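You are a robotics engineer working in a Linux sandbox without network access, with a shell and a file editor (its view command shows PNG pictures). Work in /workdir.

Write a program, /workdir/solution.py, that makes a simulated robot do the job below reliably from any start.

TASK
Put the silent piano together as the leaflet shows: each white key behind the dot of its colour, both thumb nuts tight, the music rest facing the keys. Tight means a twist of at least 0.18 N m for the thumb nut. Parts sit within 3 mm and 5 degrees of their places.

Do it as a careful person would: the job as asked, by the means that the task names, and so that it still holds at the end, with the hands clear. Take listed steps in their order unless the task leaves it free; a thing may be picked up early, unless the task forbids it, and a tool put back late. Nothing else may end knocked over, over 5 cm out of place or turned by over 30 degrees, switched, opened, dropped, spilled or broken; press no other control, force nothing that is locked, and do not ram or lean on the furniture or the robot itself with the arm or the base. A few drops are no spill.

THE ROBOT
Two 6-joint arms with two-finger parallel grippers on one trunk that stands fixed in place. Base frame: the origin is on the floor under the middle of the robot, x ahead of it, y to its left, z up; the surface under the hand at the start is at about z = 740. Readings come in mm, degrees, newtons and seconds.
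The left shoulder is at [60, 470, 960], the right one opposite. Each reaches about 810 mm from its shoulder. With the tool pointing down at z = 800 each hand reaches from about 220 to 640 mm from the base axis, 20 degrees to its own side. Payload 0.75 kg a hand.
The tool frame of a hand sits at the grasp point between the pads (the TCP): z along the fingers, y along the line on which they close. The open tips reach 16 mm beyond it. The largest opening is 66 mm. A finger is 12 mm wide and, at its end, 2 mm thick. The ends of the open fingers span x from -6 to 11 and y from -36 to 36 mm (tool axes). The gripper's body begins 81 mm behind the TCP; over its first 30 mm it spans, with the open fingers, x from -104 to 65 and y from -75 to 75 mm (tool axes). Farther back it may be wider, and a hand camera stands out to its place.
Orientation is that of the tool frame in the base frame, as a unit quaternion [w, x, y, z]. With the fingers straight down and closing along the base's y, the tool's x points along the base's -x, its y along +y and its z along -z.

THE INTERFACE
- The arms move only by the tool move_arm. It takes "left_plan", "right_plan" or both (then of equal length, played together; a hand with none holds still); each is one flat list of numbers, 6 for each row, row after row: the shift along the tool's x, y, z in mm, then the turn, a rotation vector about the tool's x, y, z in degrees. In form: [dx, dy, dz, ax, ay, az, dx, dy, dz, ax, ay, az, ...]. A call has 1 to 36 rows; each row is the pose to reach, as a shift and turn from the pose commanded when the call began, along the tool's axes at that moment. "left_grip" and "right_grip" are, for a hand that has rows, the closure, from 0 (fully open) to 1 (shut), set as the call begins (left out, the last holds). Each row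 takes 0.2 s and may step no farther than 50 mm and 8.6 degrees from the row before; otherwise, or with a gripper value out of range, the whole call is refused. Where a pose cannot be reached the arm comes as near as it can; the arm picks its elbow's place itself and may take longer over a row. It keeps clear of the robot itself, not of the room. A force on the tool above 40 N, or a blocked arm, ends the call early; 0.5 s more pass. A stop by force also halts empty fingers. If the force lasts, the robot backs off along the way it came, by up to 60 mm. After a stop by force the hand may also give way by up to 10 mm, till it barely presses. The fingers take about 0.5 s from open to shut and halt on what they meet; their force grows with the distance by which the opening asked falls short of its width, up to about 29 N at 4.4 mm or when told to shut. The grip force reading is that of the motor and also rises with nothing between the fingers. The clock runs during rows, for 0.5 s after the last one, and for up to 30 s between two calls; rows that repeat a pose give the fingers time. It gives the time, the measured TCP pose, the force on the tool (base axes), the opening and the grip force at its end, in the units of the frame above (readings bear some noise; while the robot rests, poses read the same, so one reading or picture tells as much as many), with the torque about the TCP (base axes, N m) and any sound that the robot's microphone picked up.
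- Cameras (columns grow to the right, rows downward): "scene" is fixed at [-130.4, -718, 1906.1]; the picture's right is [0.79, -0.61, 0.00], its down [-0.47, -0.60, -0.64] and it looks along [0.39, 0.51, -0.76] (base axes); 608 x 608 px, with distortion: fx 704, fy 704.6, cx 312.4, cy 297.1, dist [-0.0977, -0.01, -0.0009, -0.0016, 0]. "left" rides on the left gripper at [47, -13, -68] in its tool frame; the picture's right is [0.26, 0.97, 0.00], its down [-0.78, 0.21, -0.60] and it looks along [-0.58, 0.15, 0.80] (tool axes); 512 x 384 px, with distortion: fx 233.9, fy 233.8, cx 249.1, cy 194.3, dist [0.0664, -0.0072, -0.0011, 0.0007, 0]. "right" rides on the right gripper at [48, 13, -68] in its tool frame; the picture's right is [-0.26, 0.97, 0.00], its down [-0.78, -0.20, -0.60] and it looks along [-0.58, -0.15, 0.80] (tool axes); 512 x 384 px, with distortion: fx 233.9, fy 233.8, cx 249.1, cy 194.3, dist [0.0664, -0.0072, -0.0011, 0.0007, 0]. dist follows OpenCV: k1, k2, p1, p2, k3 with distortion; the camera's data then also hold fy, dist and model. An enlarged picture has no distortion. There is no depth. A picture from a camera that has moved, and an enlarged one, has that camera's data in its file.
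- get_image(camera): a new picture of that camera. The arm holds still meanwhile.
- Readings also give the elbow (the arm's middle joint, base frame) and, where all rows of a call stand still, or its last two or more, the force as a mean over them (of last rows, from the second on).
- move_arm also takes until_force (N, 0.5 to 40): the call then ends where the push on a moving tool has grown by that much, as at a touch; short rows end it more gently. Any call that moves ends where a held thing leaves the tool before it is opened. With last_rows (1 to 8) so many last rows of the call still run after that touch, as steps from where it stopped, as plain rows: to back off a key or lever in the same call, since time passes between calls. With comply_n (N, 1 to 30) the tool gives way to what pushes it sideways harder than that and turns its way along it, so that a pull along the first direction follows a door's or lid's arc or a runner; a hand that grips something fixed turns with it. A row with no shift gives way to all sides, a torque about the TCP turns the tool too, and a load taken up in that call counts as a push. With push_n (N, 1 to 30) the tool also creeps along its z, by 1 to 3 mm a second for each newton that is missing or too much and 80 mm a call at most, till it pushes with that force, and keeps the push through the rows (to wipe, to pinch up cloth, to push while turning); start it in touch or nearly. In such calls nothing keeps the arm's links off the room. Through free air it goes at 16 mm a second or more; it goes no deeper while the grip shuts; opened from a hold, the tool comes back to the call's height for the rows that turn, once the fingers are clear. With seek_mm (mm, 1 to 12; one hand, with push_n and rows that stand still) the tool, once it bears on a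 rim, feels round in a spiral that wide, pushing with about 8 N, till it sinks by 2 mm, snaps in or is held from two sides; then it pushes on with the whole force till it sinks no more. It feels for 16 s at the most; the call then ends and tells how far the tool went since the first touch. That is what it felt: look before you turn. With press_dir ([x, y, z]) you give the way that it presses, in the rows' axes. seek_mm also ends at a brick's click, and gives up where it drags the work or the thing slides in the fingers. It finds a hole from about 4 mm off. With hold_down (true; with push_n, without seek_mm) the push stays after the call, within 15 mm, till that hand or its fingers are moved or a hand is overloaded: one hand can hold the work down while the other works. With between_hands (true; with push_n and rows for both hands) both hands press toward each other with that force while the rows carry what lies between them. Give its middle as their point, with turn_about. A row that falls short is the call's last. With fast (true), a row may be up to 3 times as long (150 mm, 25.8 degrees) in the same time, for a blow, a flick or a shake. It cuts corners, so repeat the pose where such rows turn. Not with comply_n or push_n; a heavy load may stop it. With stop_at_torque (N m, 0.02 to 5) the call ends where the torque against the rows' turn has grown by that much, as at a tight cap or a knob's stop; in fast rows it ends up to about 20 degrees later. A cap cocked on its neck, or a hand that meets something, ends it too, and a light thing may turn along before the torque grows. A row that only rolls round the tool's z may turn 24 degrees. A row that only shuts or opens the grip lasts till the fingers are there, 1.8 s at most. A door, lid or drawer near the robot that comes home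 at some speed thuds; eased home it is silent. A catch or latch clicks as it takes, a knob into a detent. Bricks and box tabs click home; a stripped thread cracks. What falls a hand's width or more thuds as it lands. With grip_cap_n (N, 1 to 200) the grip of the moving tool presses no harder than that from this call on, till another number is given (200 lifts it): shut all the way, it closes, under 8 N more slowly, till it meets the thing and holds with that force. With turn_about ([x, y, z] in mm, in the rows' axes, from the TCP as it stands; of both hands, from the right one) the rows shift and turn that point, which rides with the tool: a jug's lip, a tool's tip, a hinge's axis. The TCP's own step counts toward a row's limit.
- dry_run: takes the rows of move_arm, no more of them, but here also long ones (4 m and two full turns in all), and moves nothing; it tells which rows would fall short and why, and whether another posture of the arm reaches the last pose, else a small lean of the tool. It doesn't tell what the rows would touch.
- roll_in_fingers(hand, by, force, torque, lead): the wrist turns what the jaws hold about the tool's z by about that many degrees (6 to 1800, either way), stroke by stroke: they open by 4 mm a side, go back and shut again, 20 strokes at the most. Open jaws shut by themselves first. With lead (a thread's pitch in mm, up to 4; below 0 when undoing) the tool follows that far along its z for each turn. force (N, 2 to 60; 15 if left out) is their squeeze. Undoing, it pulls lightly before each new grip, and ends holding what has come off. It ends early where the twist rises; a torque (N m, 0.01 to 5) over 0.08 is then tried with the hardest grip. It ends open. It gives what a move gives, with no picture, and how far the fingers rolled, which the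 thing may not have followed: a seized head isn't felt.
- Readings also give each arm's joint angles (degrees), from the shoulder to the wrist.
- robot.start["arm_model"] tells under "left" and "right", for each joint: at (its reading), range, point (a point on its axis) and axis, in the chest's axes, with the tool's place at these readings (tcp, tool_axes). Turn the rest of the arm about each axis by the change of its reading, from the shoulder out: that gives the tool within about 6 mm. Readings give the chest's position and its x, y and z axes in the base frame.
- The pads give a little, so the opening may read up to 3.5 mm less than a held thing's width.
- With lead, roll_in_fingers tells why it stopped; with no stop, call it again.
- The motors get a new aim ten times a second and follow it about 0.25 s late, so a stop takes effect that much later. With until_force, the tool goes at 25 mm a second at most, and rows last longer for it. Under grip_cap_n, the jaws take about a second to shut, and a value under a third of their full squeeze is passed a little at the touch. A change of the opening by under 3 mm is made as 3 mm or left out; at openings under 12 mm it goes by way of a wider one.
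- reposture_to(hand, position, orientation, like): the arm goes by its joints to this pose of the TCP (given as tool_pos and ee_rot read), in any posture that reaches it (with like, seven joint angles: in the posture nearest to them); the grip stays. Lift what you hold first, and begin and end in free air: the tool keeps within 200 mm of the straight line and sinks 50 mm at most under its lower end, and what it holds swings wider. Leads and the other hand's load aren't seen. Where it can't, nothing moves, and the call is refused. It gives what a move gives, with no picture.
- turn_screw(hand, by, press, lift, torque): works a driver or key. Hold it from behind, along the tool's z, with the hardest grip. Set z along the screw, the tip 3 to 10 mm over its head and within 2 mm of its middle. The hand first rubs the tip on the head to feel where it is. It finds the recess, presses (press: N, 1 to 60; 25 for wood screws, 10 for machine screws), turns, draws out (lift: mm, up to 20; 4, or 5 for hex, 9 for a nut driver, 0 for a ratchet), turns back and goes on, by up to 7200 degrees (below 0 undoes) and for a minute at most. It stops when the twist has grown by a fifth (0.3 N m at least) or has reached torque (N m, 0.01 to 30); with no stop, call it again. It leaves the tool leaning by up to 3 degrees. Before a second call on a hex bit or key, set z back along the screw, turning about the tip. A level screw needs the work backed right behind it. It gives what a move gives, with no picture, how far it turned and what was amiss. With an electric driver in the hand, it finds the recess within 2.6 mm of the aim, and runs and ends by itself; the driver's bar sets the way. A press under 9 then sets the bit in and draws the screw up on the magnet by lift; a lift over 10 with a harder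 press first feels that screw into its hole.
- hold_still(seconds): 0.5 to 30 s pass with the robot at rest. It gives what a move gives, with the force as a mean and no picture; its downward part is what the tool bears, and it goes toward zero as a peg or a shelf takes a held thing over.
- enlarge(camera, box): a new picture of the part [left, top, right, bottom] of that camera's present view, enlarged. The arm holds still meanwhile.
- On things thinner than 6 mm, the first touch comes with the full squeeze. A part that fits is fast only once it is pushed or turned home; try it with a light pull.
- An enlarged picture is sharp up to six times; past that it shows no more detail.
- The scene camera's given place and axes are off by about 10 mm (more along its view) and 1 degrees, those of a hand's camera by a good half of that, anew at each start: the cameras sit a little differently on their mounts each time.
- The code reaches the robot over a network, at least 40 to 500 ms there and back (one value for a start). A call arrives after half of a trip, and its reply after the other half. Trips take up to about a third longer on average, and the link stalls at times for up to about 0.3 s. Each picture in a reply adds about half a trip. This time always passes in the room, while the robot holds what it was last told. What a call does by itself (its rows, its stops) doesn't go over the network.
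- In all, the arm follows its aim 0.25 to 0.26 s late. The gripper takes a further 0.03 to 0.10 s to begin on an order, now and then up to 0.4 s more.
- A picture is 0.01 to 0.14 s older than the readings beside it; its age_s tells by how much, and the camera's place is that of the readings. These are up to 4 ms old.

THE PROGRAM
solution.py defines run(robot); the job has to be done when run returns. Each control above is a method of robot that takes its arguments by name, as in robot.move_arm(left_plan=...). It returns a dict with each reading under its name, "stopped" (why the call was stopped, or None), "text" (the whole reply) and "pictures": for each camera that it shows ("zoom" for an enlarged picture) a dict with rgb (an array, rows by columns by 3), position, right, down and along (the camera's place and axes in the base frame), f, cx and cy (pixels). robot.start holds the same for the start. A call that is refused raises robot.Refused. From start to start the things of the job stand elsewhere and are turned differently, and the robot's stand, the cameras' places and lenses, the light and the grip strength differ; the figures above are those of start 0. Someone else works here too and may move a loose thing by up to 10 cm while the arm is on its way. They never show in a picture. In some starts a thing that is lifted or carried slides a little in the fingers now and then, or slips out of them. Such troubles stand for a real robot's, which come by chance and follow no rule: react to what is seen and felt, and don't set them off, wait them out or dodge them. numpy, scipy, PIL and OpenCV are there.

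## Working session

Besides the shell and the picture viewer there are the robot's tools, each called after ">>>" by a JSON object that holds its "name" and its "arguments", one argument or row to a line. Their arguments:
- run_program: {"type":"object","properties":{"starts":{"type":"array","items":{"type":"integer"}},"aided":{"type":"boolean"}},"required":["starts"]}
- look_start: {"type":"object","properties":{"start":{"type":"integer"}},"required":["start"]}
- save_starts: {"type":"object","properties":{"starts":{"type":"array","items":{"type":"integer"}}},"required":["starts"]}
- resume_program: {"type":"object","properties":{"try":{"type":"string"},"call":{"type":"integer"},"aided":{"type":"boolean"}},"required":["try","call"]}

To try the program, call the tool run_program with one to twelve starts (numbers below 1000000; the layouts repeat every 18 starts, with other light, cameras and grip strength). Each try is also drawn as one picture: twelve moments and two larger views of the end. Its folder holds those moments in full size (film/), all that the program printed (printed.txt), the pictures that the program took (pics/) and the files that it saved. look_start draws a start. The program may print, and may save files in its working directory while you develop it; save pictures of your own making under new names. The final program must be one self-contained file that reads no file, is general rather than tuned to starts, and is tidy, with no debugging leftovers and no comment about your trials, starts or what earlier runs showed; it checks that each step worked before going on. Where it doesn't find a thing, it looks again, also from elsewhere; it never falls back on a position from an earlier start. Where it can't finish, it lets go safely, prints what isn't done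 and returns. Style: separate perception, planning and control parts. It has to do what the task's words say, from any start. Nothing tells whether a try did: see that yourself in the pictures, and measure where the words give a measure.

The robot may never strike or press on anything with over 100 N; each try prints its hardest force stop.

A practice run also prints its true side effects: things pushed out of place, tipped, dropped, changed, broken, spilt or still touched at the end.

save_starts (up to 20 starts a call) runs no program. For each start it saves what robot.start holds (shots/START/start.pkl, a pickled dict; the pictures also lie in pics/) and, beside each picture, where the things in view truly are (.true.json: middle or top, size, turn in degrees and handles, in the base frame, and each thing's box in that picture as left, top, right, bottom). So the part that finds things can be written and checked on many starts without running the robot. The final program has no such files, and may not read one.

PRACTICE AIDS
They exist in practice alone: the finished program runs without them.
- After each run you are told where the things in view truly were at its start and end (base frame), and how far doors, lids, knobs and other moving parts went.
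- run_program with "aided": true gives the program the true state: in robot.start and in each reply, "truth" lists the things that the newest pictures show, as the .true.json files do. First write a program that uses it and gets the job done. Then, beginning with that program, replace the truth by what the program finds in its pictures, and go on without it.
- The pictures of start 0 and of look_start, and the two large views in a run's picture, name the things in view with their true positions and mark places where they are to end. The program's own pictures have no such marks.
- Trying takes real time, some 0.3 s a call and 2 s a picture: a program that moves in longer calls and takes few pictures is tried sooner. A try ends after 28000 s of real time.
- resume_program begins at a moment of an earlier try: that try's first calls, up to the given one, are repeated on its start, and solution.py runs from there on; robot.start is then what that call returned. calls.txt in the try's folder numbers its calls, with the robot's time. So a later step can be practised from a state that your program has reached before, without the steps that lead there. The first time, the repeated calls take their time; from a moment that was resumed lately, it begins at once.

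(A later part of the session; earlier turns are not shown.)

```bash
cd /workdir; cat src/c_fit.py
```

```text
# ======================================================================
# Perception: pictures, and finding a shape in one
# ======================================================================

def tone(rgb):
    """Colour as two log ratios and a log brightness, each scaled by how much it tells."""
    logs = np.log(np.maximum(rgb, 0) + np.float32(10))
    r, g, b = logs[..., 0], logs[..., 1], logs[..., 2]
    return np.stack([(r - b) * 0.8, (2 * g - r - b) * 0.7, (r + g + b) * 0.2], axis=-1)


def table_colour(rgb):
    """The colour of the lit table top in a raw picture, or None if little of it shows."""
    pixels = cv2.blur(np.asarray(rgb, np.float32), (5, 5))[::4, ::4].reshape(-1, 3)
    tones = tone(pixels)
    pixels = pixels[(tones[:, 0] < -0.1) & (np.abs(tones[:, 1]) < 0.15) & (tones[:, 2] > 2.5)]
    if len(pixels) < 600:
        return None
    return np.median(pixels[pixels.sum(1) >= np.percentile(pixels.sum(1), 40)], axis=0)


class Picture:
    """An undistorted picture from a hand's camera; `pose` takes camera axes to the base frame."""

    LOOKS = {TABLE: [COLOURS[TABLE] * k for k in (0.55, 0.8, 1.1)],
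             IVORY: [COLOURS[IVORY] * k for k in (0.8, 1.05)],
             WOOD: [COLOURS[WOOD] * k for k in (0.6, 0.8, 1.05)],
             EBONY: [COLOURS[EBONY] * k for k in (0.45, 0.8, 1.3, 2.0)],
             WALNUT: [COLOURS[WALNUT] * k for k in (0.6, 0.85, 1.1)] + [(122, 108, 98)],
             FELT: [COLOURS[FELT] * k for k in (0.75, 1.05)],
             BRASS: [(95, 78, 32), (135, 112, 48), (185, 155, 70), (225, 205, 125), (235, 225, 170)]}

    def __init__(self, data, hand, q, opening, gain):
        self.hand, self.q, self.opening = hand, q, opening
        self.rgb = np.asarray(data["rgb"], np.float32) * np.float32(gain)
        self.smooth = cv2.GaussianBlur(self.rgb, (0, 0), 0.8)
        self.f = float(data["f"])
        self.centre = np.array([data["cx"], data["cy"]], float)
        self.height, self.width = self.rgb.shape[:2]
        self.pose = self.blind = self._odds = None

    def place(self, chain, margin):
        """Take the camera's pose from the arm's kinematics and blank out the fingers."""
        self.pose = chain.camera(self.q)
        mask = np.zeros((self.height, self.width), np.uint8)
        for corners in finger_corners(self.opening) + carriage_corners(self.opening):
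            pixels = self.project(apply(inverse(chain.camera_in_tool()), corners))
            cv2.fillConvexPoly(mask, cv2.convexHull(np.clip(pixels, -9000, 9000).astype(np.int32)), 1)
        self.blind = cv2.dilate(mask, np.ones((2 * margin + 1,) * 2, np.uint8)) > 0
        self._odds = None

    def odds(self):
        """For each material a map of how much a pixel looks like it: +1 to -1, and 0 where hidden."""
        if self._odds is None:
            tones = tone(self.smooth)
            a, b, c = np.moveaxis(tones, 2, 0).copy()
            squares = [np.min([(a - x) ** 2 + (b - y) ** 2 + (c - z) ** 2 for x, y, z in tone(np.float32(looks))], axis=0)
                       for looks in self.LOOKS.values()]
            self._odds = np.clip(1.9 - 10 * np.sqrt(squares), -1, 1) * ~self.blind
            self._odds[:, [0, -1]] = self._odds[:, :, [0, -1]] = 0
        return self._odds

    def project(self, points):
        """Pixels of points given in the camera's axes."""
        return points[..., :2] / np.maximum(points[..., 2:], 1e-3) * self.f + self.centre

    def pixels_of(self, points):
        return self.project(apply(inverse(self.pose), points))

    def rays(self, pixels):
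        """Directions in the base frame, scaled to unit depth."""
        flat = (pixels - self.centre) / self.f
        return np.concatenate([flat, np.ones_like(flat[..., :1])], axis=-1) @ self.pose[:3, :3].T

    def cells(self, pixels):
        """Row and column of the nearest pixel in the picture."""
        return (np.clip(pixels[..., 1] + 0.5, 0, self.height - 1).astype(np.intp),
                np.clip(pixels[..., 0] + 0.5, 0, self.width - 1).astype(np.intp))

    def shows(self, pixels, border=2):
        v, u = self.cells(pixels)
        return (u >= border) & (v >= border) & (u < self.width - border) & (v < self.height - border) & ~self.blind[v, u]

    def sample(self, pixels):
        pixels = pixels.astype(np.float32)
        return cv2.remap(self.smooth, pixels[..., 0], pixels[..., 1], cv2.INTER_LINEAR, borderMode=cv2.BORDER_REPLICATE)


def cast(bodies, origin, directions):
    """First hit of rays on (shape, pose) bodies: depth, material, upward part of the normal, body."""
    count = len(directions)
    depth, material = np.full(count, np.inf), np.full(count, TABLE)
    upward, owner = np.ones(count), np.full(count, -1)
    for index, (shape, T) in enumerate(bodies):
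        o, d = apply(inverse(T), origin), directions @ T[:3, :3]
        near, far = slabs(o - shape.middle, d.T, shape.extent)
        rays = np.nonzero((near.max(0) < far.min(0)) & (far.min(0) > 0) & (near.max(0) < depth))[0]
        d = d[rays].T
        for solid in shape.solids if len(rays) else ():
            so, sd = apply(solid.from_part, o), solid.from_part[:3, :3] @ d
            near, far = slabs(so, sd, solid.half)
            if solid.round:
                a, b = np.maximum((sd[:2] ** 2).sum(0), 1e-18), so[:2] @ sd[:2]
                root = np.sqrt(np.maximum(b * b - a * (so[:2] @ so[:2] - solid.half[0] ** 2), 0))
                near[:2], far[:2] = (-b - root) / a, (-b + root) / a
            enter = near.max(0)
            hit = np.nonzero((enter < far.min(0)) & (enter > 0) & (enter < depth[rays]))[0]
            if len(hit):
                face, which = near[:, hit].argmax(0), rays[hit]
                depth[which], material[which], owner[which] = enter[hit], solid.material, index
                upward[which] = (T[2, :3] @ solid.frame[:3, :3])[face] * -np.sign(sd[face, hit])
    return depth, material, upward, owner


def slabs(origin, directions, half):
    """Where rays enter and leave the three slabs of a box."""
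    inverted = 1 / np.where(np.abs(directions) < 1e-9, 1e-9, directions)
    a, b = (-half - origin)[:, None] * inverted, (half - origin)[:, None] * inverted
    return np.minimum(a, b), np.maximum(a, b)


class Template:
    """Spots on top of a shape and on the table around it, each with the material it should show."""

    COUNT = 240

    def __init__(self, shape):
        step = np.clip(shape.extent[:2].min() / 50, 1.0, 2.5)
        xs, ys = (np.arange(shape.low[i] - 12, shape.high[i] + 12, step) for i in (0, 1))
        plan, sky = grid(xs, ys), 1e4
        depth, material, _, _ = cast([(shape, np.eye(4))], sky * UP, np.c_[plan / sky, -np.ones(len(plan))])
        height = np.where(material == TABLE, 0.6 * min(shape.high[2], 15.0), sky - depth)
        labels, rng = material.reshape(len(xs), len(ys)), np.random.default_rng(0)
        pools = {}
        for kind in range(BRASS + 1):
            inside = cv2.distanceTransform((labels == kind).astype(np.uint8), cv2.DIST_L2, 3).ravel() * step
            pool = np.nonzero((inside > 6) & (inside < 10) if kind == TABLE else inside > 3)[0]
            if len(pool):
                pools[kind] = pool
        self.materials = np.resize(list(pools), self.COUNT).astype(np.int32)
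        wall = (height > 80) & (material == WOOD)
        if wall.any():
            pools[WOOD] = np.r_[pools[WOOD], np.repeat(np.nonzero(wall)[0], 8)]
        chosen = np.array([rng.choice(pools[kind]) for kind in self.materials])
        levels = height[chosen] * np.where(wall[chosen], rng.uniform(0.1, 0.95, self.COUNT), 1.0)
        self.points = np.c_[plan[chosen], levels].astype(np.float32)
        self.around_origin = [kind for kind, pool in pools.items() if np.linalg.norm(plan[pool], axis=1).min() < 22]
        self.step = np.clip(shape.extent[:2].min() / 4, 3.0, 8.0)
        self.yaws = np.arange(0.0, 360.0, 3.0 if shape.extent.max() > 30 else 360.0)

    def score(self, picture, poses, count=COUNT):
        """How well the first `count` spots agree with the picture, for each pose."""
        lens = np.c_[[picture.f, 0, 0], [0, picture.f, 0], np.r_[picture.centre + 0.5, 1]] @ inverse(picture.pose)[:3]
        spots = np.c_[self.points[:count], np.ones(count, np.float32)].T
        u, v, depth = np.tensordot(lens, poses, (1, -2)).astype(np.float32) @ spots
        scale = 1 / np.maximum(depth, 1)
        rows = np.clip(v * scale, 0, picture.height - 1).astype(np.int32) + picture.height * self.materials[:count]
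        return picture.odds().take(rows * picture.width + np.clip(u * scale, 0, picture.width - 1).astype(np.int32)).mean(-1)

    def support(self, picture, T):
        """For each of the shape's own materials, the share of its spots in view and how well they agree."""
        pixels = picture.pixels_of(apply(T, self.points))
        shown, odds = picture.shows(pixels), picture.odds()[(self.materials, *picture.cells(pixels))]
        groups = [self.materials == kind for kind in set(self.materials) - {TABLE}]
        return (np.array([shown[group].mean() for group in groups]),
                min((odds[shown & group].mean() for group in groups if (shown & group).sum() > 9), default=0.0))

    def polish(self, picture, T, spread, rounds=7):
        """Climb to the best pose within `spread` by sampling ever closer around the best samples."""
        rng, mean, scatter = np.random.default_rng(0), np.zeros(6), 1.5 * spread
        stiffness = np.linalg.inv(spread + 1e-6 * np.eye(6))
        for _ in range(rounds):
            moves = rng.multivariate_normal(mean, scatter, 300, check_valid="ignore")
            scores = self.score(picture, T @ from_vector(moves)) - 0.002 * ((moves @ stiffness) * moves).sum(1)
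            best = moves[np.argsort(-scores)[:30]]
            mean, scatter = best.mean(0), np.cov(best.T) + 0.1 * scatter
        return T @ from_vector(mean)

    def candidates(self, picture, level, wanted, limit):
        """The best distinct poses, lying at height `level`, at places for which `wanted` holds."""
        xs, ys = np.arange(170, 860, self.step), np.arange(-760, 760, self.step)
        places = grid(xs, ys, [level])
        odds = picture.odds()[(slice(None), *picture.cells(picture.pixels_of(places + 14 * UP)))]
        likely, near = np.ones(len(places), bool), np.ones((int(40 / self.step) | 1,) * 2, np.uint8)
        for kind in self.around_origin:
            likely &= cv2.dilate((odds[kind] > 0.3).reshape(len(xs), len(ys)).astype(np.uint8), near).ravel() > 0
        places, turns = places[likely][wanted(places[likely])], np.stack([turn("z", yaw) for yaw in self.yaws])
        kept = [np.zeros((0, 4, 4))]
        for start in range(0, len(places), 100):
            poses = (turns + pose(places[start:start + 100])[:, None] - np.eye(4)).reshape(-1, 4, 4)
            kept.append(poses[self.score(picture, poses, 15) > 0.1])
        poses = np.concatenate(kept)
        poses = poses[np.argsort(-self.score(picture, poses, 48))[:1500]]
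        scores, found = self.score(picture, poses), []
        while len(found) < limit and len(poses) and scores.max() > 0.18:
            best = poses[scores.argmax()]
            found.append(best)
            apart = np.linalg.norm(poses[:, :3, 3] - best[:3, 3], axis=1) > 20
            scores[~apart & (poses[:, :3, 0] @ best[:3, 0] > 0)] = -1
        return found


class Edges:
    """The points of one body's edges that a picture should show, with the colours on both sides."""

    def __init__(self, picture, shape, T, others):
        to_camera = inverse(picture.pose) @ T
        points = apply(to_camera, shape.points)
        pixels = picture.project(points)
        along = picture.project(points + 0.05 * shape.tangents @ to_camera[:3, :3].T) - pixels
        normals = unit(along[:, ::-1] * [1, -1])
        scale = picture.f / np.maximum(points[:, 2], 1.0)
        keep = (np.arange(len(points)) % 2 == 0) | (scale > 1.8)
        keep &= (points[:, 2] > 20) & picture.shows(pixels + 3 * normals) & picture.shows(pixels - 3 * normals)
        ids = np.nonzero(keep & (np.linalg.norm(along, axis=1) > 0.02 * scale) & (shape.sizes * scale > 5))[0]
        probes = pixels[ids, None] + np.array([-2.5, -0.4, 0.4, 2.5])[:, None] * normals[ids, None]
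        hits = cast([(shape, T)] + others, picture.pose[:3, 3], picture.rays(probes).reshape(-1, 3))
        depth, material, upward, owner = (values.reshape(-1, 4) for values in hits)
        ahead, slack = points[ids, 2, None] - depth[:, 1:3], 0.5 + 3.0 / scale[ids, None]
        seen = (ahead < slack).all(1) & ((np.abs(ahead) < slack) & (owner[:, 1:3] == 0)).any(1)
        colours = COLOURS[material] * (0.5 + 0.5 * np.clip(upward, 0, 1))[..., None]
        for shiny in (EBONY, BRASS):
            tops = (material == shiny) & (upward > 0.8) & (owner == 0)
            if tops[:, ::3].sum() > 8:
                colours[tops] = np.median(picture.smooth[picture.cells(probes[:, ::3][tops[:, ::3]])], axis=0)
        steps = np.linalg.norm(np.diff(tone(colours), axis=1), axis=2)
        plain = np.maximum(steps[:, 0], steps[:, 2]) < 0.45 * steps[:, 1]
        across = unit(np.cross(shape.tangents[ids], shape.points[ids] - inverse(to_camera)[:3, 3]))
        jut = (shape.outward[ids] * across).sum(1)
        good = seen & plain & (steps[:, 1] > 0.2) & (material != UNKNOWN).all(1)
        good &= ((np.abs(jut) >= 1) & (material[:, 1] != material[:, 2])) | (shape.bevels[ids] < 0.7)
        inset = across * (np.sign(jut) * np.maximum(np.abs(jut) - 1, 0) * shape.bevels[ids])[:, None]
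        self.picture, self.ids = picture, ids[good]
        self.points, self.normals = shape.points[self.ids] - inset[good], normals[self.ids]
        self.colours, self.across = colours[good][:, 1:3], across[good]
        self.found = self.targets = None

    def search(self, T, reach):
        """Find each point's edge within `reach` pixels of where the pose puts it."""
        picture, side = self.picture, 4
        pixels = picture.pixels_of(apply(T, self.points))
        steps = np.arange(-round(2 * reach) - side, round(2 * reach) + side + 1) * 0.5
        probes = pixels[:, None] + steps[:, None] * self.normals[:, None]
        profile = picture.sample(probes)
        tones, wanted = tone(profile), tone(self.colours)
        before, after, step = tones[:, :-2 * side], tones[:, 2 * side:], wanted[:, 1] - wanted[:, 0]
        amount = ((after - before) * step[:, None]).sum(2) / (step ** 2).sum(1)[:, None]
        likeness = (unit(after - before) * unit(step)[:, None]).sum(2)
        oddness = np.minimum(np.linalg.norm(before - wanted[:, :1], axis=2), 1.0) \
            + np.minimum(np.linalg.norm(after - wanted[:, 1:], axis=2), 1.0)
        slope = ((profile[:, side + 1:-side + 1] - profile[:, side - 1:-side - 1])
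                 * unit(self.colours[:, 1] - self.colours[:, 0])[:, None]).sum(2)
        peak = np.zeros_like(slope, bool)
        peak[:, 1:-1] = (slope[:, 1:-1] >= slope[:, :-2]) & (slope[:, 1:-1] > slope[:, 2:]) & (slope[:, 1:-1] > 1.5)
        shown = picture.shows(probes, 1)
        usable = peak & (amount > 0.3) & (likeness > 0.6) & shown[:, :-2 * side] & shown[:, 2 * side:]
        score = np.minimum(amount, 1.0) - 0.7 * oddness - 0.4 * np.abs(steps[side:-side]) / reach
        best = np.clip(np.where(usable, score, -9).argmax(1), 1, slope.shape[1] - 2)
        rows = np.arange(len(best))
        a, b, c = slope[rows, best - 1], slope[rows, best], slope[rows, best + 1]
        offset = steps[best + side] + 0.25 * (a - c) / np.minimum(a - 2 * b + c, -1e-6)
        self.found = usable[rows, best]
        self.targets = (pixels + offset[:, None] * self.normals)[self.found]

    def misses(self, T):
        """How far (pixels) each found edge lies from where the pose puts it, and how that changes with it."""
        to_camera = inverse(self.picture.pose) @ T
        points, normals = self.points[self.found], self.normals[self.found]
        seen = apply(to_camera, points)
        misses = ((self.picture.project(seen) - self.targets) * normals).sum(1)
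        slopes = np.c_[normals, -(normals * seen[:, :2]).sum(1) / seen[:, 2]] * self.picture.f / seen[:, 2:]
        slopes = slopes @ to_camera[:3, :3]
        return misses, np.c_[slopes, np.cross(points, slopes) * np.radians(1)]


class Fit:
    """A shape moved from a guess onto its edges in a picture, as far as `spread` lets it."""

    def __init__(self, picture, shape, guess, spread, others, start=None, reaches=(5.0, 3.0, 1.5)):
        self.pose, self.spread = guess if start is None else start, spread
        self.share, self.count, self.pinned = 0.0, 0, False
        stiffness = np.linalg.inv(spread)
        for reach in reaches:
            self.edges = Edges(picture, shape, self.pose, others)
            if len(self.edges.ids) < 10:
                return
            self.edges.search(self.pose, reach * max(1.0, picture.f / 400))
            for width in np.geomspace(reach / 2, max(reach / 5, 0.5), 5) * max(1.0, picture.f / 400):
                misses, slopes = self.edges.misses(self.pose)
                weights = 0.5 / (1 + (misses / width) ** 2) ** 1.5
                self.information, self.gradient = slopes.T @ (slopes * weights[:, None]), slopes.T @ (weights * misses)
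                self.spread = np.linalg.inv(self.information + stiffness)
                step = -self.spread @ (self.gradient + stiffness @ to_vector(inverse(guess) @ self.pose))
                self.pose = self.pose @ from_vector(step)
                self.gradient = self.gradient + self.information @ step
        on_edge = np.zeros(len(self.edges.ids), bool)
        on_edge[self.edges.found] = np.abs(misses) < max(1.0, picture.f / 400)
        groups = [on_edge[np.abs(self.edges.across[:, axis]) > 0.5] for axis in (0, 1)]
        self.count, self.pinned = int(on_edge.sum()), min(group.sum() for group in groups) >= 5
        self.share = min([on_edge.mean()] + [group.mean() + 0.15 for group in groups if len(group) >= 8])

    def doubt(self):
        """The standard deviation (mm) of the place, sideways."""
        return np.sqrt(np.linalg.eigvalsh(self.spread[:2, :2])[-1])


def dot_colour(picture, T):
    """Which dot a white key at about this pose carries; None if its head doesn't show."""
    pixels = picture.pixels_of(apply(T, grid(np.arange(-10.0, 11), DOT_Y + np.arange(-8.0, 9), [KEY_HEIGHT])))
    if not picture.shows(pixels).all():
        return None
    tones = tone(picture.smooth[picture.cells(pixels)])
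    hues = tones[:, :2] - np.median(tones[tones[:, 2] >= np.percentile(tones[:, 2], 85), :2], axis=0)
    hues = hues[(np.linalg.norm(hues, axis=1) > 0.09) & (np.linalg.norm(tones - tone(COLOURS[TABLE]), axis=1) > 0.1)]
    if len(hues) < 60:
        return None
    votes = np.bincount((unit(hues) @ unit(tone(COLOURS[DOT:])[:, :2]).T).argmax(1), minlength=8)
    return int(votes.argmax()) if votes.max() > 0.5 * len(hues) else None
```

```bash
cd /workdir; cat src/d_scene.py
```

```text
# ======================================================================
# Perception: calibrating the arms, and keeping track of the parts
# ======================================================================

class Calibration:
    """Finds the arms' errors from repeated sightings of parts that lie still on the table."""

    PRIOR = np.array([0.5, 0.5, 0.5, 1.4, 1.6, 2.0, 4.0, 5.0, 4.0, 0.4, 0.4, 0.4, 2.0, 2.0, 2.5, 0.3, 0.5, 0.1])
    MODEL_ERROR = spread_of(0.3, 0.3, 0.5, 0.2, 0.2, 0.1)
    PLANAR = [0, 1, 5]

    def __init__(self, chains):
        self.chains, self.landmarks, self.sightings = chains, [], []
        self.covariance = np.diag(np.tile(self.PRIOR, 2) ** 2)

    def new_landmark(self, T):
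        self.landmarks.append(level(T))
        self.covariance = np.pad(self.covariance, (0, 3))
        self.covariance[-3:, -3:] = spread_of(30, 30, 10)
        return len(self.landmarks) - 1

    def add(self, picture, landmark, fit):
        values, axes = np.linalg.eigh(fit.information)
        values = np.maximum(values, 1e-6)
        noise = axes @ np.diag(1 / values) @ axes.T + self.MODEL_ERROR
        seen = inverse(picture.pose) @ fit.pose
        offset = axes @ (axes.T @ fit.gradient / values)
        self.sightings.append((picture, landmark, seen, np.linalg.inv(np.linalg.cholesky(noise)), offset))

    def slopes(self, hand, q, T, landmark=None):
        """How a thing at T seems to move, in its own axes, with each unknown."""
        chain, first = self.chains[hand], 18 * HANDS.index(hand)
        slopes = np.zeros((6, len(self.covariance)))
        slopes[:, first:first + 18] = -adjoint(inverse(T) @ chain.camera(q)) @ chain.sensitivity(q)
        if landmark is not None:
            slopes[self.PLANAR, 36 + 3 * landmark + np.arange(3)] = 1
        return slopes

    def spread(self, hand, q, T, landmark=None):
        slopes = self.slopes(hand, q, T, landmark)
        return slopes @ self.covariance @ slopes.T

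    def doubt(self, hand):
        """The standard deviation (mm) of a camera's place on its hand, the worst way."""
        first = 18 * HANDS.index(hand) + 6
        return np.sqrt(np.linalg.eigvalsh(self.covariance[first:first + 3, first:first + 3])[-1])

    def solve(self):
        stiffness = np.r_[np.tile(self.PRIOR, 2), np.full(3 * len(self.landmarks), 50.0)] ** -2
        for round_ in range(4):
            errors = np.concatenate([self.chains[hand].errors for hand in HANDS])
            normal, pull = np.diag(stiffness), stiffness * np.pad(errors, (0, len(stiffness) - 36))
            for picture, landmark, seen, root, offset in self.sightings:
                T = self.landmarks[landmark]
                miss = root @ (to_vector(inverse(self.chains[picture.hand].camera(picture.q) @ seen) @ T) + offset)
                slopes = root @ self.slopes(picture.hand, picture.q, T, landmark)
                weight = 1 / (1 + miss @ miss / 12) if round_ else 1.0
                normal += weight * slopes.T @ slopes
                pull += weight * slopes.T @ miss
            self.covariance = np.linalg.inv(normal)
            step = -self.covariance @ pull
            for hand, change in zip(HANDS, step[:36].reshape(2, 18)):
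                self.chains[hand].errors += change
            for index, (x, y, yaw) in enumerate(step[36:].reshape(-1, 3)):
                self.landmarks[index] = self.landmarks[index] @ shift(x, y) @ turn("z", yaw)


class Part:
    """A thing of the kit. `pose` is None while it is not known where it is."""

    def __init__(self, name, kind, shape, grasps=(), note=None):
        self.name, self.kind, self.note, self.shape, self.template = name, kind, note, shape, Template(shape)
        self.grasps = [grasp for grasp in grasps if not shape.contains(apply(grasp.hold, hand_points(grasp.opening)[1]), 4).any()]
        self.failures, self.relays = Counter(), 0
        self.pose = self.last_pose = self.landmark = None
        self.holder = self.grasp = self.in_hand = self.seat = None

    def loose(self):
        return self.pose is not None and self.holder is None and self.seat is None

    def lose(self):
        self.last_pose = self.last_pose if self.pose is None else self.pose
        self.pose = self.holder = None

    def covers(self, points, margin=0.0):
        """Which points lie over the part, seen from above."""
        local = apply(inverse(self.pose), points) - self.shape.middle
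        return (np.abs(local[..., :2]) < self.shape.extent[:2] + margin).all(-1)


class TableMap:
    """Where the table top is, and what stands tall behind the bed (the leaflet)."""

    CELL = 5.0
    XS, YS = np.arange(100.0, 1000.0, CELL), np.arange(-850.0, 850.0, CELL)
    CELLS = grid(XS, YS, [TABLE_Z])

    def __init__(self, pictures, scene):
        bare = np.zeros(len(self.CELLS), bool)
        for picture in pictures:
            picture.pose = scene.chains[picture.hand].camera(picture.q)
            bare |= (picture.odds()[TABLE][picture.cells(picture.pixels_of(self.CELLS))] > 0.5) \
                & (np.linalg.norm(self.CELLS - picture.pose[:3, 3], axis=1) < 750)
        bare = cv2.morphologyEx(self.image(bare), cv2.MORPH_OPEN, np.ones((3, 3), np.uint8))
        parts = self.image(np.any([part.covers(self.CELLS, 18) for part in scene.parts if part.pose is not None], axis=0))
        _, labels = cv2.connectedComponents(bare | parts)
        patch = np.isin(labels, labels[parts > 0])
        top = np.zeros_like(bare)
        cv2.fillConvexPoly(top, cv2.convexHull(cv2.findNonZero(bare * patch)), 1)
        self.inland = self.CELL * (cv2.distanceTransform(top, cv2.DIST_L2, 3) - cv2.distanceTransform(1 - top, cv2.DIST_L2, 3))
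        behind = self.CELLS - scene.bed.pose[:3, 3]
        unexplained = self.image((behind[:, 0] > 130) & (np.abs(behind[:, 1]) < 380)) & (1 - (bare | parts))
        tall = cv2.morphologyEx(unexplained, cv2.MORPH_OPEN, np.ones((9, 9), np.uint8))
        self.heights = np.minimum(5 * self.CELL * cv2.distanceTransform(tall, cv2.DIST_L2, 3), 450)

    def image(self, cells):
        return cells.reshape(len(self.XS), len(self.YS)).astype(np.uint8)

    def from_edge(self, points):
        """How far inside the table's edge points lie."""
        i = np.clip((points[..., 0] - self.XS[0]) / self.CELL + 0.5, 0, len(self.XS) - 1).astype(int)
        j = np.clip((points[..., 1] - self.YS[0]) / self.CELL + 0.5, 0, len(self.YS) - 1).astype(int)
        return self.inland[i, j]


class Scene:
    """What is known of the table and the parts on it."""

    AT_REST = spread_of(2.0, 2.0, 0.7, 0.25, 0.25, 1.0)
    NUDGED = spread_of(7.0, 7.0, 0.7, 0.25, 0.25, 4.0)
    ROUGH = spread_of(3.0, 4.0, 0.1, 0.1, 0.1, 2.0)
    IN_FINGERS = spread_of(2.5, 0.7, 2.0, 0.7, 3.0, 0.7)
    ON_PINS = spread_of(0.7, 0.7, 3.0, 1.5, 1.0, 0.5)

    def __init__(self, chains):
        self.chains, self.calibration, self.table = chains, Calibration(chains), None
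        self.bed = Part("key bed", "bed", bed_shape())
        self.parts = [self.bed]
        self.parts += [Part(f"{name} key", "white", white_key_shape(note), white_key_grasps(note), note)
                       for note, name in enumerate(DOT_NAMES)]
        self.parts += [Part("black key", "black", black_key_shape(), black_key_grasps()) for _ in BLACK_PINS]
        self.parts += [Part("key rail", "rail", rail_shape(), rail_grasps())]
        self.parts += [Part("thumb nut", "nut", nut_shape(), nut_grasps()) for _ in range(2)]
        self.parts += [Part("music rest", "rest", rest_shape(), rest_grasps())]
        self.seats, self.hints = seats_on_bed(), []

    def missing(self):
        return [part for part in self.parts if part.pose is None]

    def held(self):
        return next((part for part in self.parts if part.holder), None)

    def open_seats(self, part):
        taken = [other.seat for other in self.parts]
        return [seat for seat in self.seats if (seat.kind, seat.note) == (part.kind, part.note) and seat not in taken]

    def bodies(self, without=None):
        return [(part.shape, part.pose) for part in self.parts
                if part is not without and part.pose is not None and part.seat is None]

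    def join(self, part, seat):
        """Count a part as seated: from now on it is a piece of the bed's shape."""
        part.seat = seat
        self.bed.shape = Shape(bed_shape().solids + [solid.moved(other.seat.pose) for other in self.parts
                                                     if other.seat for solid in other.shape.solids])
        self.bed.template = Template(self.bed.shape)

    # ----- from afar -----

    def track(self, picture, part, spread):
        """Fit a part near where it is thought to be. Returns the fit if it is good, and
        whether the picture shows that the part is gone."""
        if part.template.support(picture, part.pose)[0].max() < 0.3:
            return None, False
        blur = np.sqrt(spread[0, 0] + spread[1, 1] + 4 * spread[5, 5])
        start = part.template.polish(picture, part.pose, spread) if blur > 4 else None
        fit = Fit(picture, part.shape, part.pose, spread, self.bodies(part), start)
        shown, agreement = part.template.support(picture, fit.pose)
        if fit.share > 0.55 and agreement > 0.2:
            return fit, False
        return None, shown.mean() > 0.5 and len(fit.edges.ids) > 25 and fit.share < 0.35 and agreement < 0

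    def explained(self, model, T):
        """Whether a part at T would lie largely where known parts are."""
        spots = apply(T, model.template.points[model.template.materials != TABLE])
        return sum(part.covers(spots, 3).mean() for part in self.parts if part.loose()) > 0.35

    def next_hint(self):
        """The corners of the likeliest thing that was glimpsed and is still unexplained."""
        kinds = [part.kind for part in self.missing()]
        self.hints = [(count, model, T) for count, model, T in self.hints if model.kind in kinds and not self.explained(model, T)]
        if not self.hints:
            return None
        _, model, T = max(self.hints, key=lambda hint: hint[0])
        self.hints = [hint for hint in self.hints if gap(hint[2], T)[0] > 25]
        return apply(T, model.shape.middle + model.shape.extent * grid((-1, 0, 1), (-1, 0, 1), (-1, 1)))

    def likelihood(self, points):
        """How likely a missing part is to lie at each point: near where it was, else around the bed."""
        centre = (self.bed.last_pose if self.bed.pose is None else self.bed.pose)[:3, 3]
        odds = np.exp(-(((points - centre) / (330, 650, np.inf)) ** 2).sum(1))
        for part in self.missing():
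            if part.last_pose is not None:
                odds += 30 * np.exp(-(((points - apply(part.last_pose, part.shape.middle)) / (120, 120, np.inf)) ** 2).sum(1))
        return odds

    def still_open(self, picture, points):
        """How much doubt a picture leaves about what lies at each point."""
        pixels = picture.pixels_of(points)
        shown = picture.shows(pixels, 12) & (np.linalg.norm(points - picture.pose[:3, 3], axis=1) < 500)
        busy = cv2.blur(np.float32(picture.odds()[IVORY:].max(0) > 0.3), (17, 17))[picture.cells(pixels)] > 0.15
        known = np.any([part.covers(points, 15) for part in self.parts if part.loose()] or [shown & False], axis=0)
        return np.where(shown, np.where(busy & ~known, 0.65, 0.2), 1.0)

    def discover(self, picture, kind):
        """Look all over a picture for the missing parts of a kind; yields each with its fit.

        What looks right but isn't shown well enough is noted as a hint for the next view.
        """
        missing = [part for part in self.missing() if part.kind == kind]
        known = [part for part in self.parts if part.loose()]

        def free(places):
            near = np.linalg.norm(places - picture.pose[:3, 3], axis=1) < 620
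            return near & ~np.any([part.covers(places) for part in known] or [~near], axis=0)

        model = self.parts[2] if kind == "white" else missing[0]
        for guess in model.template.candidates(picture, TABLE_Z, free, len(missing) + 2):
            waiting = [part for part in missing if part.pose is None]
            if not waiting or self.explained(model, guess):
                continue
            spread = self.ROUGH + self.calibration.spread(picture.hand, picture.q, guess)
            start = model.template.polish(picture, guess, spread)
            note = dot_colour(picture, start) if kind == "white" else None
            part = next((part for part in waiting if part.note == note), None)
            fit = Fit(picture, (part or model).shape, guess, 4 * spread, self.bodies(part), start)
            shown, agreement = (part or model).template.support(picture, fit.pose)
            if part and fit.pinned and fit.share > 0.58 and agreement > 0.3 and shown.min() > 0.3 and shown.mean() > 0.45:
                part.pose = fit.pose
                yield part, fit
            elif fit.count > 30 and fit.share > 0.4 and agreement > 0.5:
                self.hints.append((fit.count, model, fit.pose))

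    def study(self, picture):
        """Use a picture of the untouched table to calibrate the arms and to find the parts."""
        calibration = self.calibration
        for kinds in (("bed",), STEPS):
            self.place(picture)
            for part in [part for part in self.parts if part.kind in kinds and part.pose is not None]:
                spread = calibration.spread(picture.hand, picture.q, part.pose, part.landmark)
                fit, gone = self.track(picture, part, 2 * spread + self.AT_REST / 4)
                if fit:
                    calibration.add(picture, part.landmark, fit)
                elif gone:
                    part.lose()
            for kind in kinds:
                if any(part.kind == kind for part in self.missing()) and (kind == "bed" or self.bed.pose is not None):
                    for part, fit in self.discover(picture, kind):
                        part.landmark = calibration.new_landmark(fit.pose)
                        calibration.add(picture, part.landmark, fit)
            calibration.solve()
        self.place(picture)

    def place(self, picture):
        """Bring the parts and a picture's camera up to date with the calibration."""
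        for part in self.parts:
            if part.pose is not None:
                part.pose = self.calibration.landmarks[part.landmark]
        picture.place(self.chains[picture.hand], int(4 + 3 * self.calibration.doubt(picture.hand)))

    def review(self, picture):
        """Use a picture, once the arms are calibrated, to see what has moved and what was missing."""
        for part in [part for part in self.parts if part.loose()]:
            fit, gone = self.track(picture, part, self.AT_REST)
            if gone:
                part.lose()
            elif fit and fit.pinned:
                part.pose = level(fit.pose)
        for kind in ("bed",) + STEPS:
            if any(part.kind == kind for part in self.missing()):
                list(self.discover(picture, kind))

    # ----- from close by -----

    def refit(self, picture, part, guess, spread, start=None):
        fit = Fit(picture, part.shape, guess, spread, self.bodies(part), start, (8.0, 4.0, 2.0, 1.5))
        return fit if fit.count >= 25 and fit.share > 0.5 else None

    def confirm(self, picture, part):
        """Sharpen the pose of a part that stands on the table; it is lost if it isn't there."""
        guess = level(part.pose)
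        fit = self.refit(picture, part, guess, self.AT_REST) \
            or self.refit(picture, part, guess, self.NUDGED, part.template.polish(picture, guess, self.NUDGED))
        if fit is None:
            part.lose()
            raise Trouble(f"the {part.name} isn't where it was")
        part.pose = fit.pose

    def measure_hold(self, picture, part):
        """See how a part lies in the fingers."""
        tool = self.chains[part.holder].tool(picture.q)
        guess, to_part = tool @ part.in_hand, adjoint(inverse(part.in_hand) @ PAD)
        fit = self.refit(picture, part, guess, to_part @ self.IN_FINGERS @ to_part.T)
        if fit is None:
            raise Trouble(f"the {part.name} doesn't show in the fingers")
        part.pose, part.in_hand = fit.pose, inverse(tool) @ fit.pose

    def above_seat(self, picture, part, seat):
        """How far a part that was let go stands above its seat at its highest hole; None if it isn't on its pins."""
        guess = self.bed.pose @ seat.pose
        fits = [self.refit(picture, part, guess, self.ON_PINS, raised(guess, height)) for height in (0, 0.45 * seat.depth)]
        if not any(fits):
            return None
        part.pose = max(filter(None, fits), key=lambda fit: fit.count).pose
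        return np.abs(seat.offsets(self.bed.pose, part.pose)[:, 2]).max()
```

```bash
cd /workdir; cat src/e_plan.py src/f_moves.py
```

```text
# ======================================================================
# Planning: clearances, routes and views
# ======================================================================

def underside(shape):
    """Points all over a shape's bounding box, leaving out its inside."""
    axes = [np.linspace(low, high, int((high - low) / 12) + 2) for low, high in zip(shape.low, shape.high)]
    points = grid(*axes)
    return points[np.isclose(np.abs(points - shape.middle), shape.extent).sum(1) >= 2]


class Relief:
    """The heights of everything on the table, to check clearances against."""

    ORIGIN, SIZE = np.array([100.0, -850.0]), (900, 1700)
    ARM_FOOT = ((125, 25.0), (80, 250.0))

    def __init__(self, scene, without=(), reserved=()):
        self.table = scene.table
        heights = np.zeros(self.SIZE, np.float32)
        bodies = [(part.shape, part.pose) for part in scene.parts if part.loose() and part not in without]
        tops = [apply(T, solid.corners()) for shape, T in [*bodies, *reserved] for solid in shape.solids]
        for corners in sorted(tops, key=lambda corners: corners[:, 2].max()):
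            outline = cv2.convexHull(np.round(8 * (corners[:, 1::-1] - self.ORIGIN[::-1])).astype(np.int32))
            cv2.fillConvexPoly(heights, outline, float(corners[:, 2].max() - TABLE_Z), shift=3)
        for chain in scene.chains.values():
            for radius, height in self.ARM_FOOT:
                cv2.circle(heights, np.round(chain.shoulder[1::-1] - self.ORIGIN[::-1]).astype(int).tolist(), radius, height, -1)
        if self.table is not None:
            heights = np.maximum(heights, cv2.resize(self.table.heights, self.SIZE[::-1]))
        self.near = cv2.dilate(heights, np.ones((5, 5), np.uint8))
        self.wide = cv2.dilate(heights, np.ones((15, 15), np.uint8))

    def room(self, poses, points, wide=True):
        """For each pose, how far the lowest of the points stays above what is under it."""
        world = points @ np.swapaxes(poses[..., :3, :3], -1, -2) + poses[..., None, :3, 3]
        cells = np.clip(world[..., :2] - self.ORIGIN + 0.5, 0, np.array(self.SIZE) - 1).astype(int)
        return (world[..., 2] - TABLE_Z - (self.wide if wide else self.near)[cells[..., 0], cells[..., 1]]).min(-1)

    def hand_room(self, tools, opening):
        """Height to spare under a hand that works close to things."""
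        ends, others = hand_points(round(opening))
        return np.minimum(self.room(tools, ends, wide=False), self.room(tools, others) - 5)


def straight(chain, start, goal, step=8.0):
    """Joint angles along the straight way between two tool poses."""
    distance, angle = gap(start, goal)
    count = int(max(distance / step, angle / 3)) + 1
    return chain.joints(np.stack([between(start, goal, k / count) for k in range(1, count + 1)]))


def swings(chain, start, goal):
    """Ways between two postures: first one that turns about the vertical, then the joints' own."""
    count = int(np.abs((goal - start) * (2, 2, 2, 1, 1, 1)).max() / 4) + 2
    fractions = np.linspace(0, 1, count + 1)[1:]
    A, B = chain.tool(start), chain.tool(goal)
    by_joints = goal[0] - start[0] - goal[5] + start[5]
    heading = by_joints + wrap(yaw_of(B @ turn("z", 90)) - yaw_of(A @ turn("z", 90)) - by_joints)
    wrists = [(T @ shift(z=-chain.HAND))[:3, 3] for T in (A, B)]
    ends = [pose(rotation=T[:3, :3]) for T in (A, turn("z", -heading) @ B)]
    yield chain.joints(np.stack([pose(wrists[0] + f * (wrists[1] - wrists[0])) @ turn("z", f * heading)
                                 @ between(*ends, f) @ shift(z=chain.HAND) for f in fractions]))
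    yield start + fractions[:, None] * (goal - start)


def route(chain, relief, start, goal, opening, load=None):
    """A free way from one posture to another: up, across as low as will do, and down.

    `load` is the held part, which has to stay over the table. Returns the joint angles, or None.
    """
    points = np.concatenate(hand_points(round(opening)))
    if load is not None:
        points = np.concatenate([points, apply(load.in_hand, underside(load.shape))])
    ends = [chain.tool(start), chain.tool(goal)]

    def across(a, b):
        for way in swings(chain, a, b):
            if chain.slack(way).min() > -2 and np.abs(np.diff(way, axis=0)).max() < 30:
                tools = np.stack([chain.tool(q) for q in way])
                if relief.room(tools, points).min() > 12 and (load is None or over_table(tools)):
                    return way

    def over_table(tools):
        inland = relief.table.from_edge((tools @ load.in_hand @ np.r_[load.shape.middle, 1])[:, :3])
        return inland.min() >= min(inland[0], inland[-1], 50) - 8

    lifts = [max(0.0, 18 - relief.room(T, points)) for T in ends]
    levels = [T[2, 3] + min(lift, 90.0) for T, lift in zip(ends, lifts)]
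    for extra in (0, 15, 35, 60, 90, 130):
        tops = [raised(T, max(level, min(levels) + extra) - T[2, 3]) for T, level in zip(ends, levels)]
        up, down = straight(chain, ends[0], tops[0]), straight(chain, tops[1], ends[1])
        a, b = up[-1], chain.joints(tops[1])
        if min(chain.slack(np.vstack([up, down, b]))) < -2:
            break
        stops = [[]] if extra < 60 else [[]] + [[q] for q in detours(chain, a, b)]
        for stop in stops:
            legs = [across(*leg) for leg in zip([a] + stop, stop + [b])]
            if all(leg is not None for leg in legs):
                return np.vstack([up, *legs, down])
    return None


def detours(chain, start, goal):
    """Postures beside the way between two others."""
    middles = (chain.tool(q) for q in ((start + goal) / 2, 0.8 * start + 0.2 * goal, 0.2 * start + 0.8 * goal))
    postures = [chain.joints(shift(x, 0, z) @ middle) for middle in middles
                for x, z in ((-60, 0), (60, 0), (-130, 20), (0, 80), (-100, 100))]
    return [q for q in postures if chain.slack(q) > 0]


class Views:
    """A stock of postures, high over the near half of the table, from which a hand can look."""

    def __init__(self, chain, side):
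        rng = np.random.default_rng(0)
        draws = rng.uniform((220, -60, 890, -180, -10, -25), (440, 640, 1080, 180, 50, 25), (4000, 6))
        tools = np.stack([pointing((x, side * y, z), *angles) for x, y, z, *angles in draws])
        postures = chain.joints(tools)
        usable = (chain.slack(postures) > 6) & (postures[:, 2] > 28) & (np.abs(postures[:, 3]) < 70)
        self.chain, self.postures, self.tools = chain, postures[usable], tools[usable]

    def sight(self, lens, points, farthest):
        """Which points each posture would show, through the lens of an earlier picture."""
        cameras = self.tools @ self.chain.camera_in_tool()
        offsets = points - cameras[:, None, :3, 3]
        distances = np.linalg.norm(offsets, axis=2)
        return lens.shows(lens.project(offsets @ cameras[:, :3, :3]), 12) \
            & (distances < farthest) & (-offsets[..., 2] > 0.66 * distances)

    def travel(self, q):
        return np.abs((self.postures - q) * (2, 2, 2, 1, 1, 1)).max(1)

    def worth(self, lens, points, interest, q):
        """How much of interest each posture would show, for the way there from `q`."""
        return (self.sight(lens, points, 480) + 0.4 * self.sight(lens, points, 340)) @ interest / (1 + self.travel(q) / 1500)


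# ======================================================================
# Planning: which hand takes which part how, and where it puts it
# ======================================================================

Hold = namedtuple("Hold", "hand grasp hold cost")
Pick = namedtuple("Pick", "part hand grasp cost spot")
Delivery = namedtuple("Delivery", "pose seat lift")
HOVER = 36.0
LEAST_STROKE = 60
RELAY_COST = 1.5


def strain(chain, tools):
    """How hard tool poses, and those just above them, are to reach: 0 at ease, infinite out of reach."""
    q = chain.joints(np.stack([tools, raised(tools, HOVER)]))
    stretch = np.maximum(52 - q[..., 2], 0) / 20
    cramp = np.maximum(14 - np.minimum(q - chain.LOW, chain.HIGH - q)[..., [0, 1, 3, 4, 5]], 0) / 12
    cost = stretch ** 2 + (cramp ** 2).sum(-1)
    return np.where((chain.slack(q) > 2) & (q[..., 2] > 23), cost, np.inf).max(0)


def stroke_range(chain, axis, hold):
    """How far (degrees) a hand that holds a nut can swing about its upright `axis`, clockwise and back."""
    limits = []
    for sign in (-1, 1):
        angles = sign * np.arange(0.0, 330.0, 5.0)
        q = chain.joints(np.stack([axis @ turn("z", angle) @ hold for angle in angles]))
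        good = (chain.slack(q) > 1) & (q[:, 2] > 20) & np.r_[True, np.abs(np.diff(q, axis=0)).max(1) < 30]
        limits.append(angles[max(np.argmin(np.r_[good, False]) - 1, 0)])
    return limits


class Planner:
    """Chooses grasps and places for the scene as it stands."""

    SPOTS = np.stack([shift(x, y, TABLE_Z) @ turn("z", yaw) for x, y, yaw
                      in grid(np.arange(225.0, 620, 26), np.arange(-420.0, 421, 28), np.arange(0.0, 360, 30))])

    def __init__(self, scene):
        self.scene, self.chains, self.relief = scene, scene.chains, Relief(scene)
        self.known_takers = {}

    def seating(self, part, hand, grasp, hold):
        """The best way to seat a part that is held so, and its cost."""
        options = [(np.inf, None)]
        for seat in self.scene.open_seats(part):
            goals = seat.poses(self.scene.bed.pose)
            tools = raised(goals, min(seat.depth, 12)) @ hold
            costs = strain(self.chains[hand], tools) + grasp.cost
            lifts = np.maximum(2.0 - self.relief.hand_room(goals @ hold, grasp.release), 0.0)
            costs[lifts > max(seat.depth - 8, 1)] = np.inf
            if part.kind == "nut":
                steps = LEAST_STROKE // 15
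                costs = np.max([np.roll(costs, step) for step in range(steps + 1)], axis=0)
                roll = self.chains[hand].joints(tools)[:, 5]
                costs = costs + np.nan_to_num(roll + 170) / 600
                costs[~(np.roll(roll, steps) > roll)] = np.inf
            best = costs.argmin()
            options.append((costs[best], Delivery(goals[best], seat, lifts[best])))
        return min(options, key=lambda option: option[0])

    def takers(self, part):
        """The hands and grasps that can seat a part, with their costs."""
        if (part.kind, part.note) not in self.known_takers:
            costs, takers = {}, []
            for hand, grasp in product(HANDS, part.grasps):
                key = (hand, grasp.tilt if part.kind == "nut" else grasp)
                if key not in costs:
                    costs[key] = self.seating(part, hand, grasp, grasp.hold)[0]
                takers.append(Hold(hand, grasp, grasp.hold, costs[key]))
            self.known_takers[part.kind, part.note] = [taker for taker in takers if taker.cost < np.inf]
        return self.known_takers[part.kind, part.note]

    def givers(self, part):
        """The hands and grasps that can lift a part from where it lies, with their costs."""
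        relief = Relief(self.scene, without=[part])
        grasps = [grasp for grasp in part.grasps if relief.hand_room(part.pose @ grasp.hold, grasp.opening) > 1]
        givers = (Hold(hand, grasp, grasp.hold, strain(self.chains[hand], part.pose @ grasp.hold) + 0.3 * grasp.cost
                       + part.failures[hand, grasp]) for hand, grasp in product(HANDS, grasps))
        return [giver for giver in givers if giver.cost < np.inf]

    def direct(self, part):
        """The best way to take a part straight to its seat."""
        seating = {(taker.hand, taker.grasp): taker.cost for taker in self.takers(part)}
        picks = [Pick(part, hand, grasp, cost + seating.get((hand, grasp), np.inf), None)
                 for hand, grasp, _, cost in self.givers(part)]
        return min(picks, key=lambda pick: pick.cost, default=Pick(part, None, None, np.inf, None))

    def free_spots(self, part, relief):
        """Where on the table a part could lie, and what each place costs."""
        base = underside(part.shape)
        base = np.c_[base, np.ones(len(base))][base[:, 2] < 1]
        spots = self.SPOTS[::12] if part.kind == "nut" else self.SPOTS
        spots = spots[self.scene.table.from_edge(spots @ np.r_[part.shape.middle, 1]) > 30]
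        spots = spots[self.scene.table.from_edge(base @ np.swapaxes(spots, 1, 2)).min(1) > 14]
        spots = spots[relief.room(spots, base[:, :3]) > -1]
        middles = (spots @ np.r_[part.shape.middle, 1])[:, :3]
        tight = relief.room(spots, base[:, :3] + 8 * np.sign(base[:, :3] - part.shape.middle) * (1, 1, 0)) < -1
        return spots, np.linalg.norm(middles - part.pose[:3, 3], axis=1) / 600 + 15 / self.scene.table.from_edge(middles) + 0.5 * tight

    def relay(self, part, givers, without=(), reserved=()):
        """The best spot on the table for one of the `givers` to leave a part for a hand that can seat it."""
        relief, takers = Relief(self.scene, [part, *without], reserved), self.takers(part)
        spots, costs = self.free_spots(part, relief)
        best = Pick(part, None, None, np.inf, None)
        if not (givers and takers and len(spots)):
            return best
        give, take = (np.array([strain(self.chains[way.hand], spots @ way.hold) + way.cost for way in ways])
                      for ways in (givers, takers))

        def cheapest(ways, prices, spot, margin):
            free = (k for k in np.argsort(prices)[:np.isfinite(prices).sum()]
                    if relief.hand_room(spot @ ways[k].hold, ways[k].grasp.opening + margin) > 1)
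            return next(((ways[k], prices[k]) for k in free), (None, np.inf))

        bounds = costs + give.min(0) + take.min(0)
        for index in np.argsort(bounds):
            if bounds[index] >= best.cost - 0.1:
                break
            giver, price = cheapest(givers, give[:, index], spots[index], 0)
            cost = costs[index] + price + cheapest(takers, take[:, index], spots[index], 6)[1]
            if cost < best.cost:
                best = Pick(part, giver.hand, giver.grasp, cost, spots[index])
        return best

    def make_room(self, part):
        """The move that clears away what keeps a part from being passed on."""
        for kinds in (("nut",), ("nut", "rail"), STEPS):
            movable = [other for other in self.scene.parts if other.kind in kinds and other.loose() and other is not part]
            wish = self.relay(part, self.givers(part), movable)
            if wish.spot is not None:
                room = Shape([box(*np.c_[part.shape.low - (22, 10, 0), part.shape.high + (22, 10, 0)], UNKNOWN, False)])
                outline = apply(wish.spot, underside(room))
                for other in sorted(movable, key=lambda other: -other.covers(outline, 10).sum())[:2]:
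                    pick = self.relay(other, self.givers(other), reserved=[(room, wish.spot)])
                    if pick.spot is not None and other.covers(outline, 10).any():
                        return pick
        raise Trouble(f"no hand can get the {part.name} to its place")

    def next_pick(self, parts):
        """The part to fetch next, if need be only to pass it on by way of the table."""
        parts = sorted(parts, key=lambda part: abs(part.pose[1, 3]))
        best = min(map(self.direct, parts), key=lambda pick: pick.cost)
        for part in parts:
            toll = RELAY_COST * (1 + part.relays)
            if best.cost > min((taker.cost for taker in self.takers(part)), default=np.inf) + toll:
                pick = self.relay(part, self.givers(part))
                if pick.cost + toll < best.cost:
                    return pick
        return best if best.cost < np.inf else self.make_room(parts[0])

    def delivery(self, part):
        """Where the held part goes: to its seat if the hand can get it there, else to the table."""
        hold = inverse(part.in_hand)
        cost, delivery = self.seating(part, part.holder, part.grasp, hold)
        if cost < np.inf:
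            return delivery
        spot = self.relay(part, [Hold(part.holder, part.grasp, hold, 0.0)]).spot
        return Delivery(part.last_pose if spot is None else spot, None, 0.0)
```

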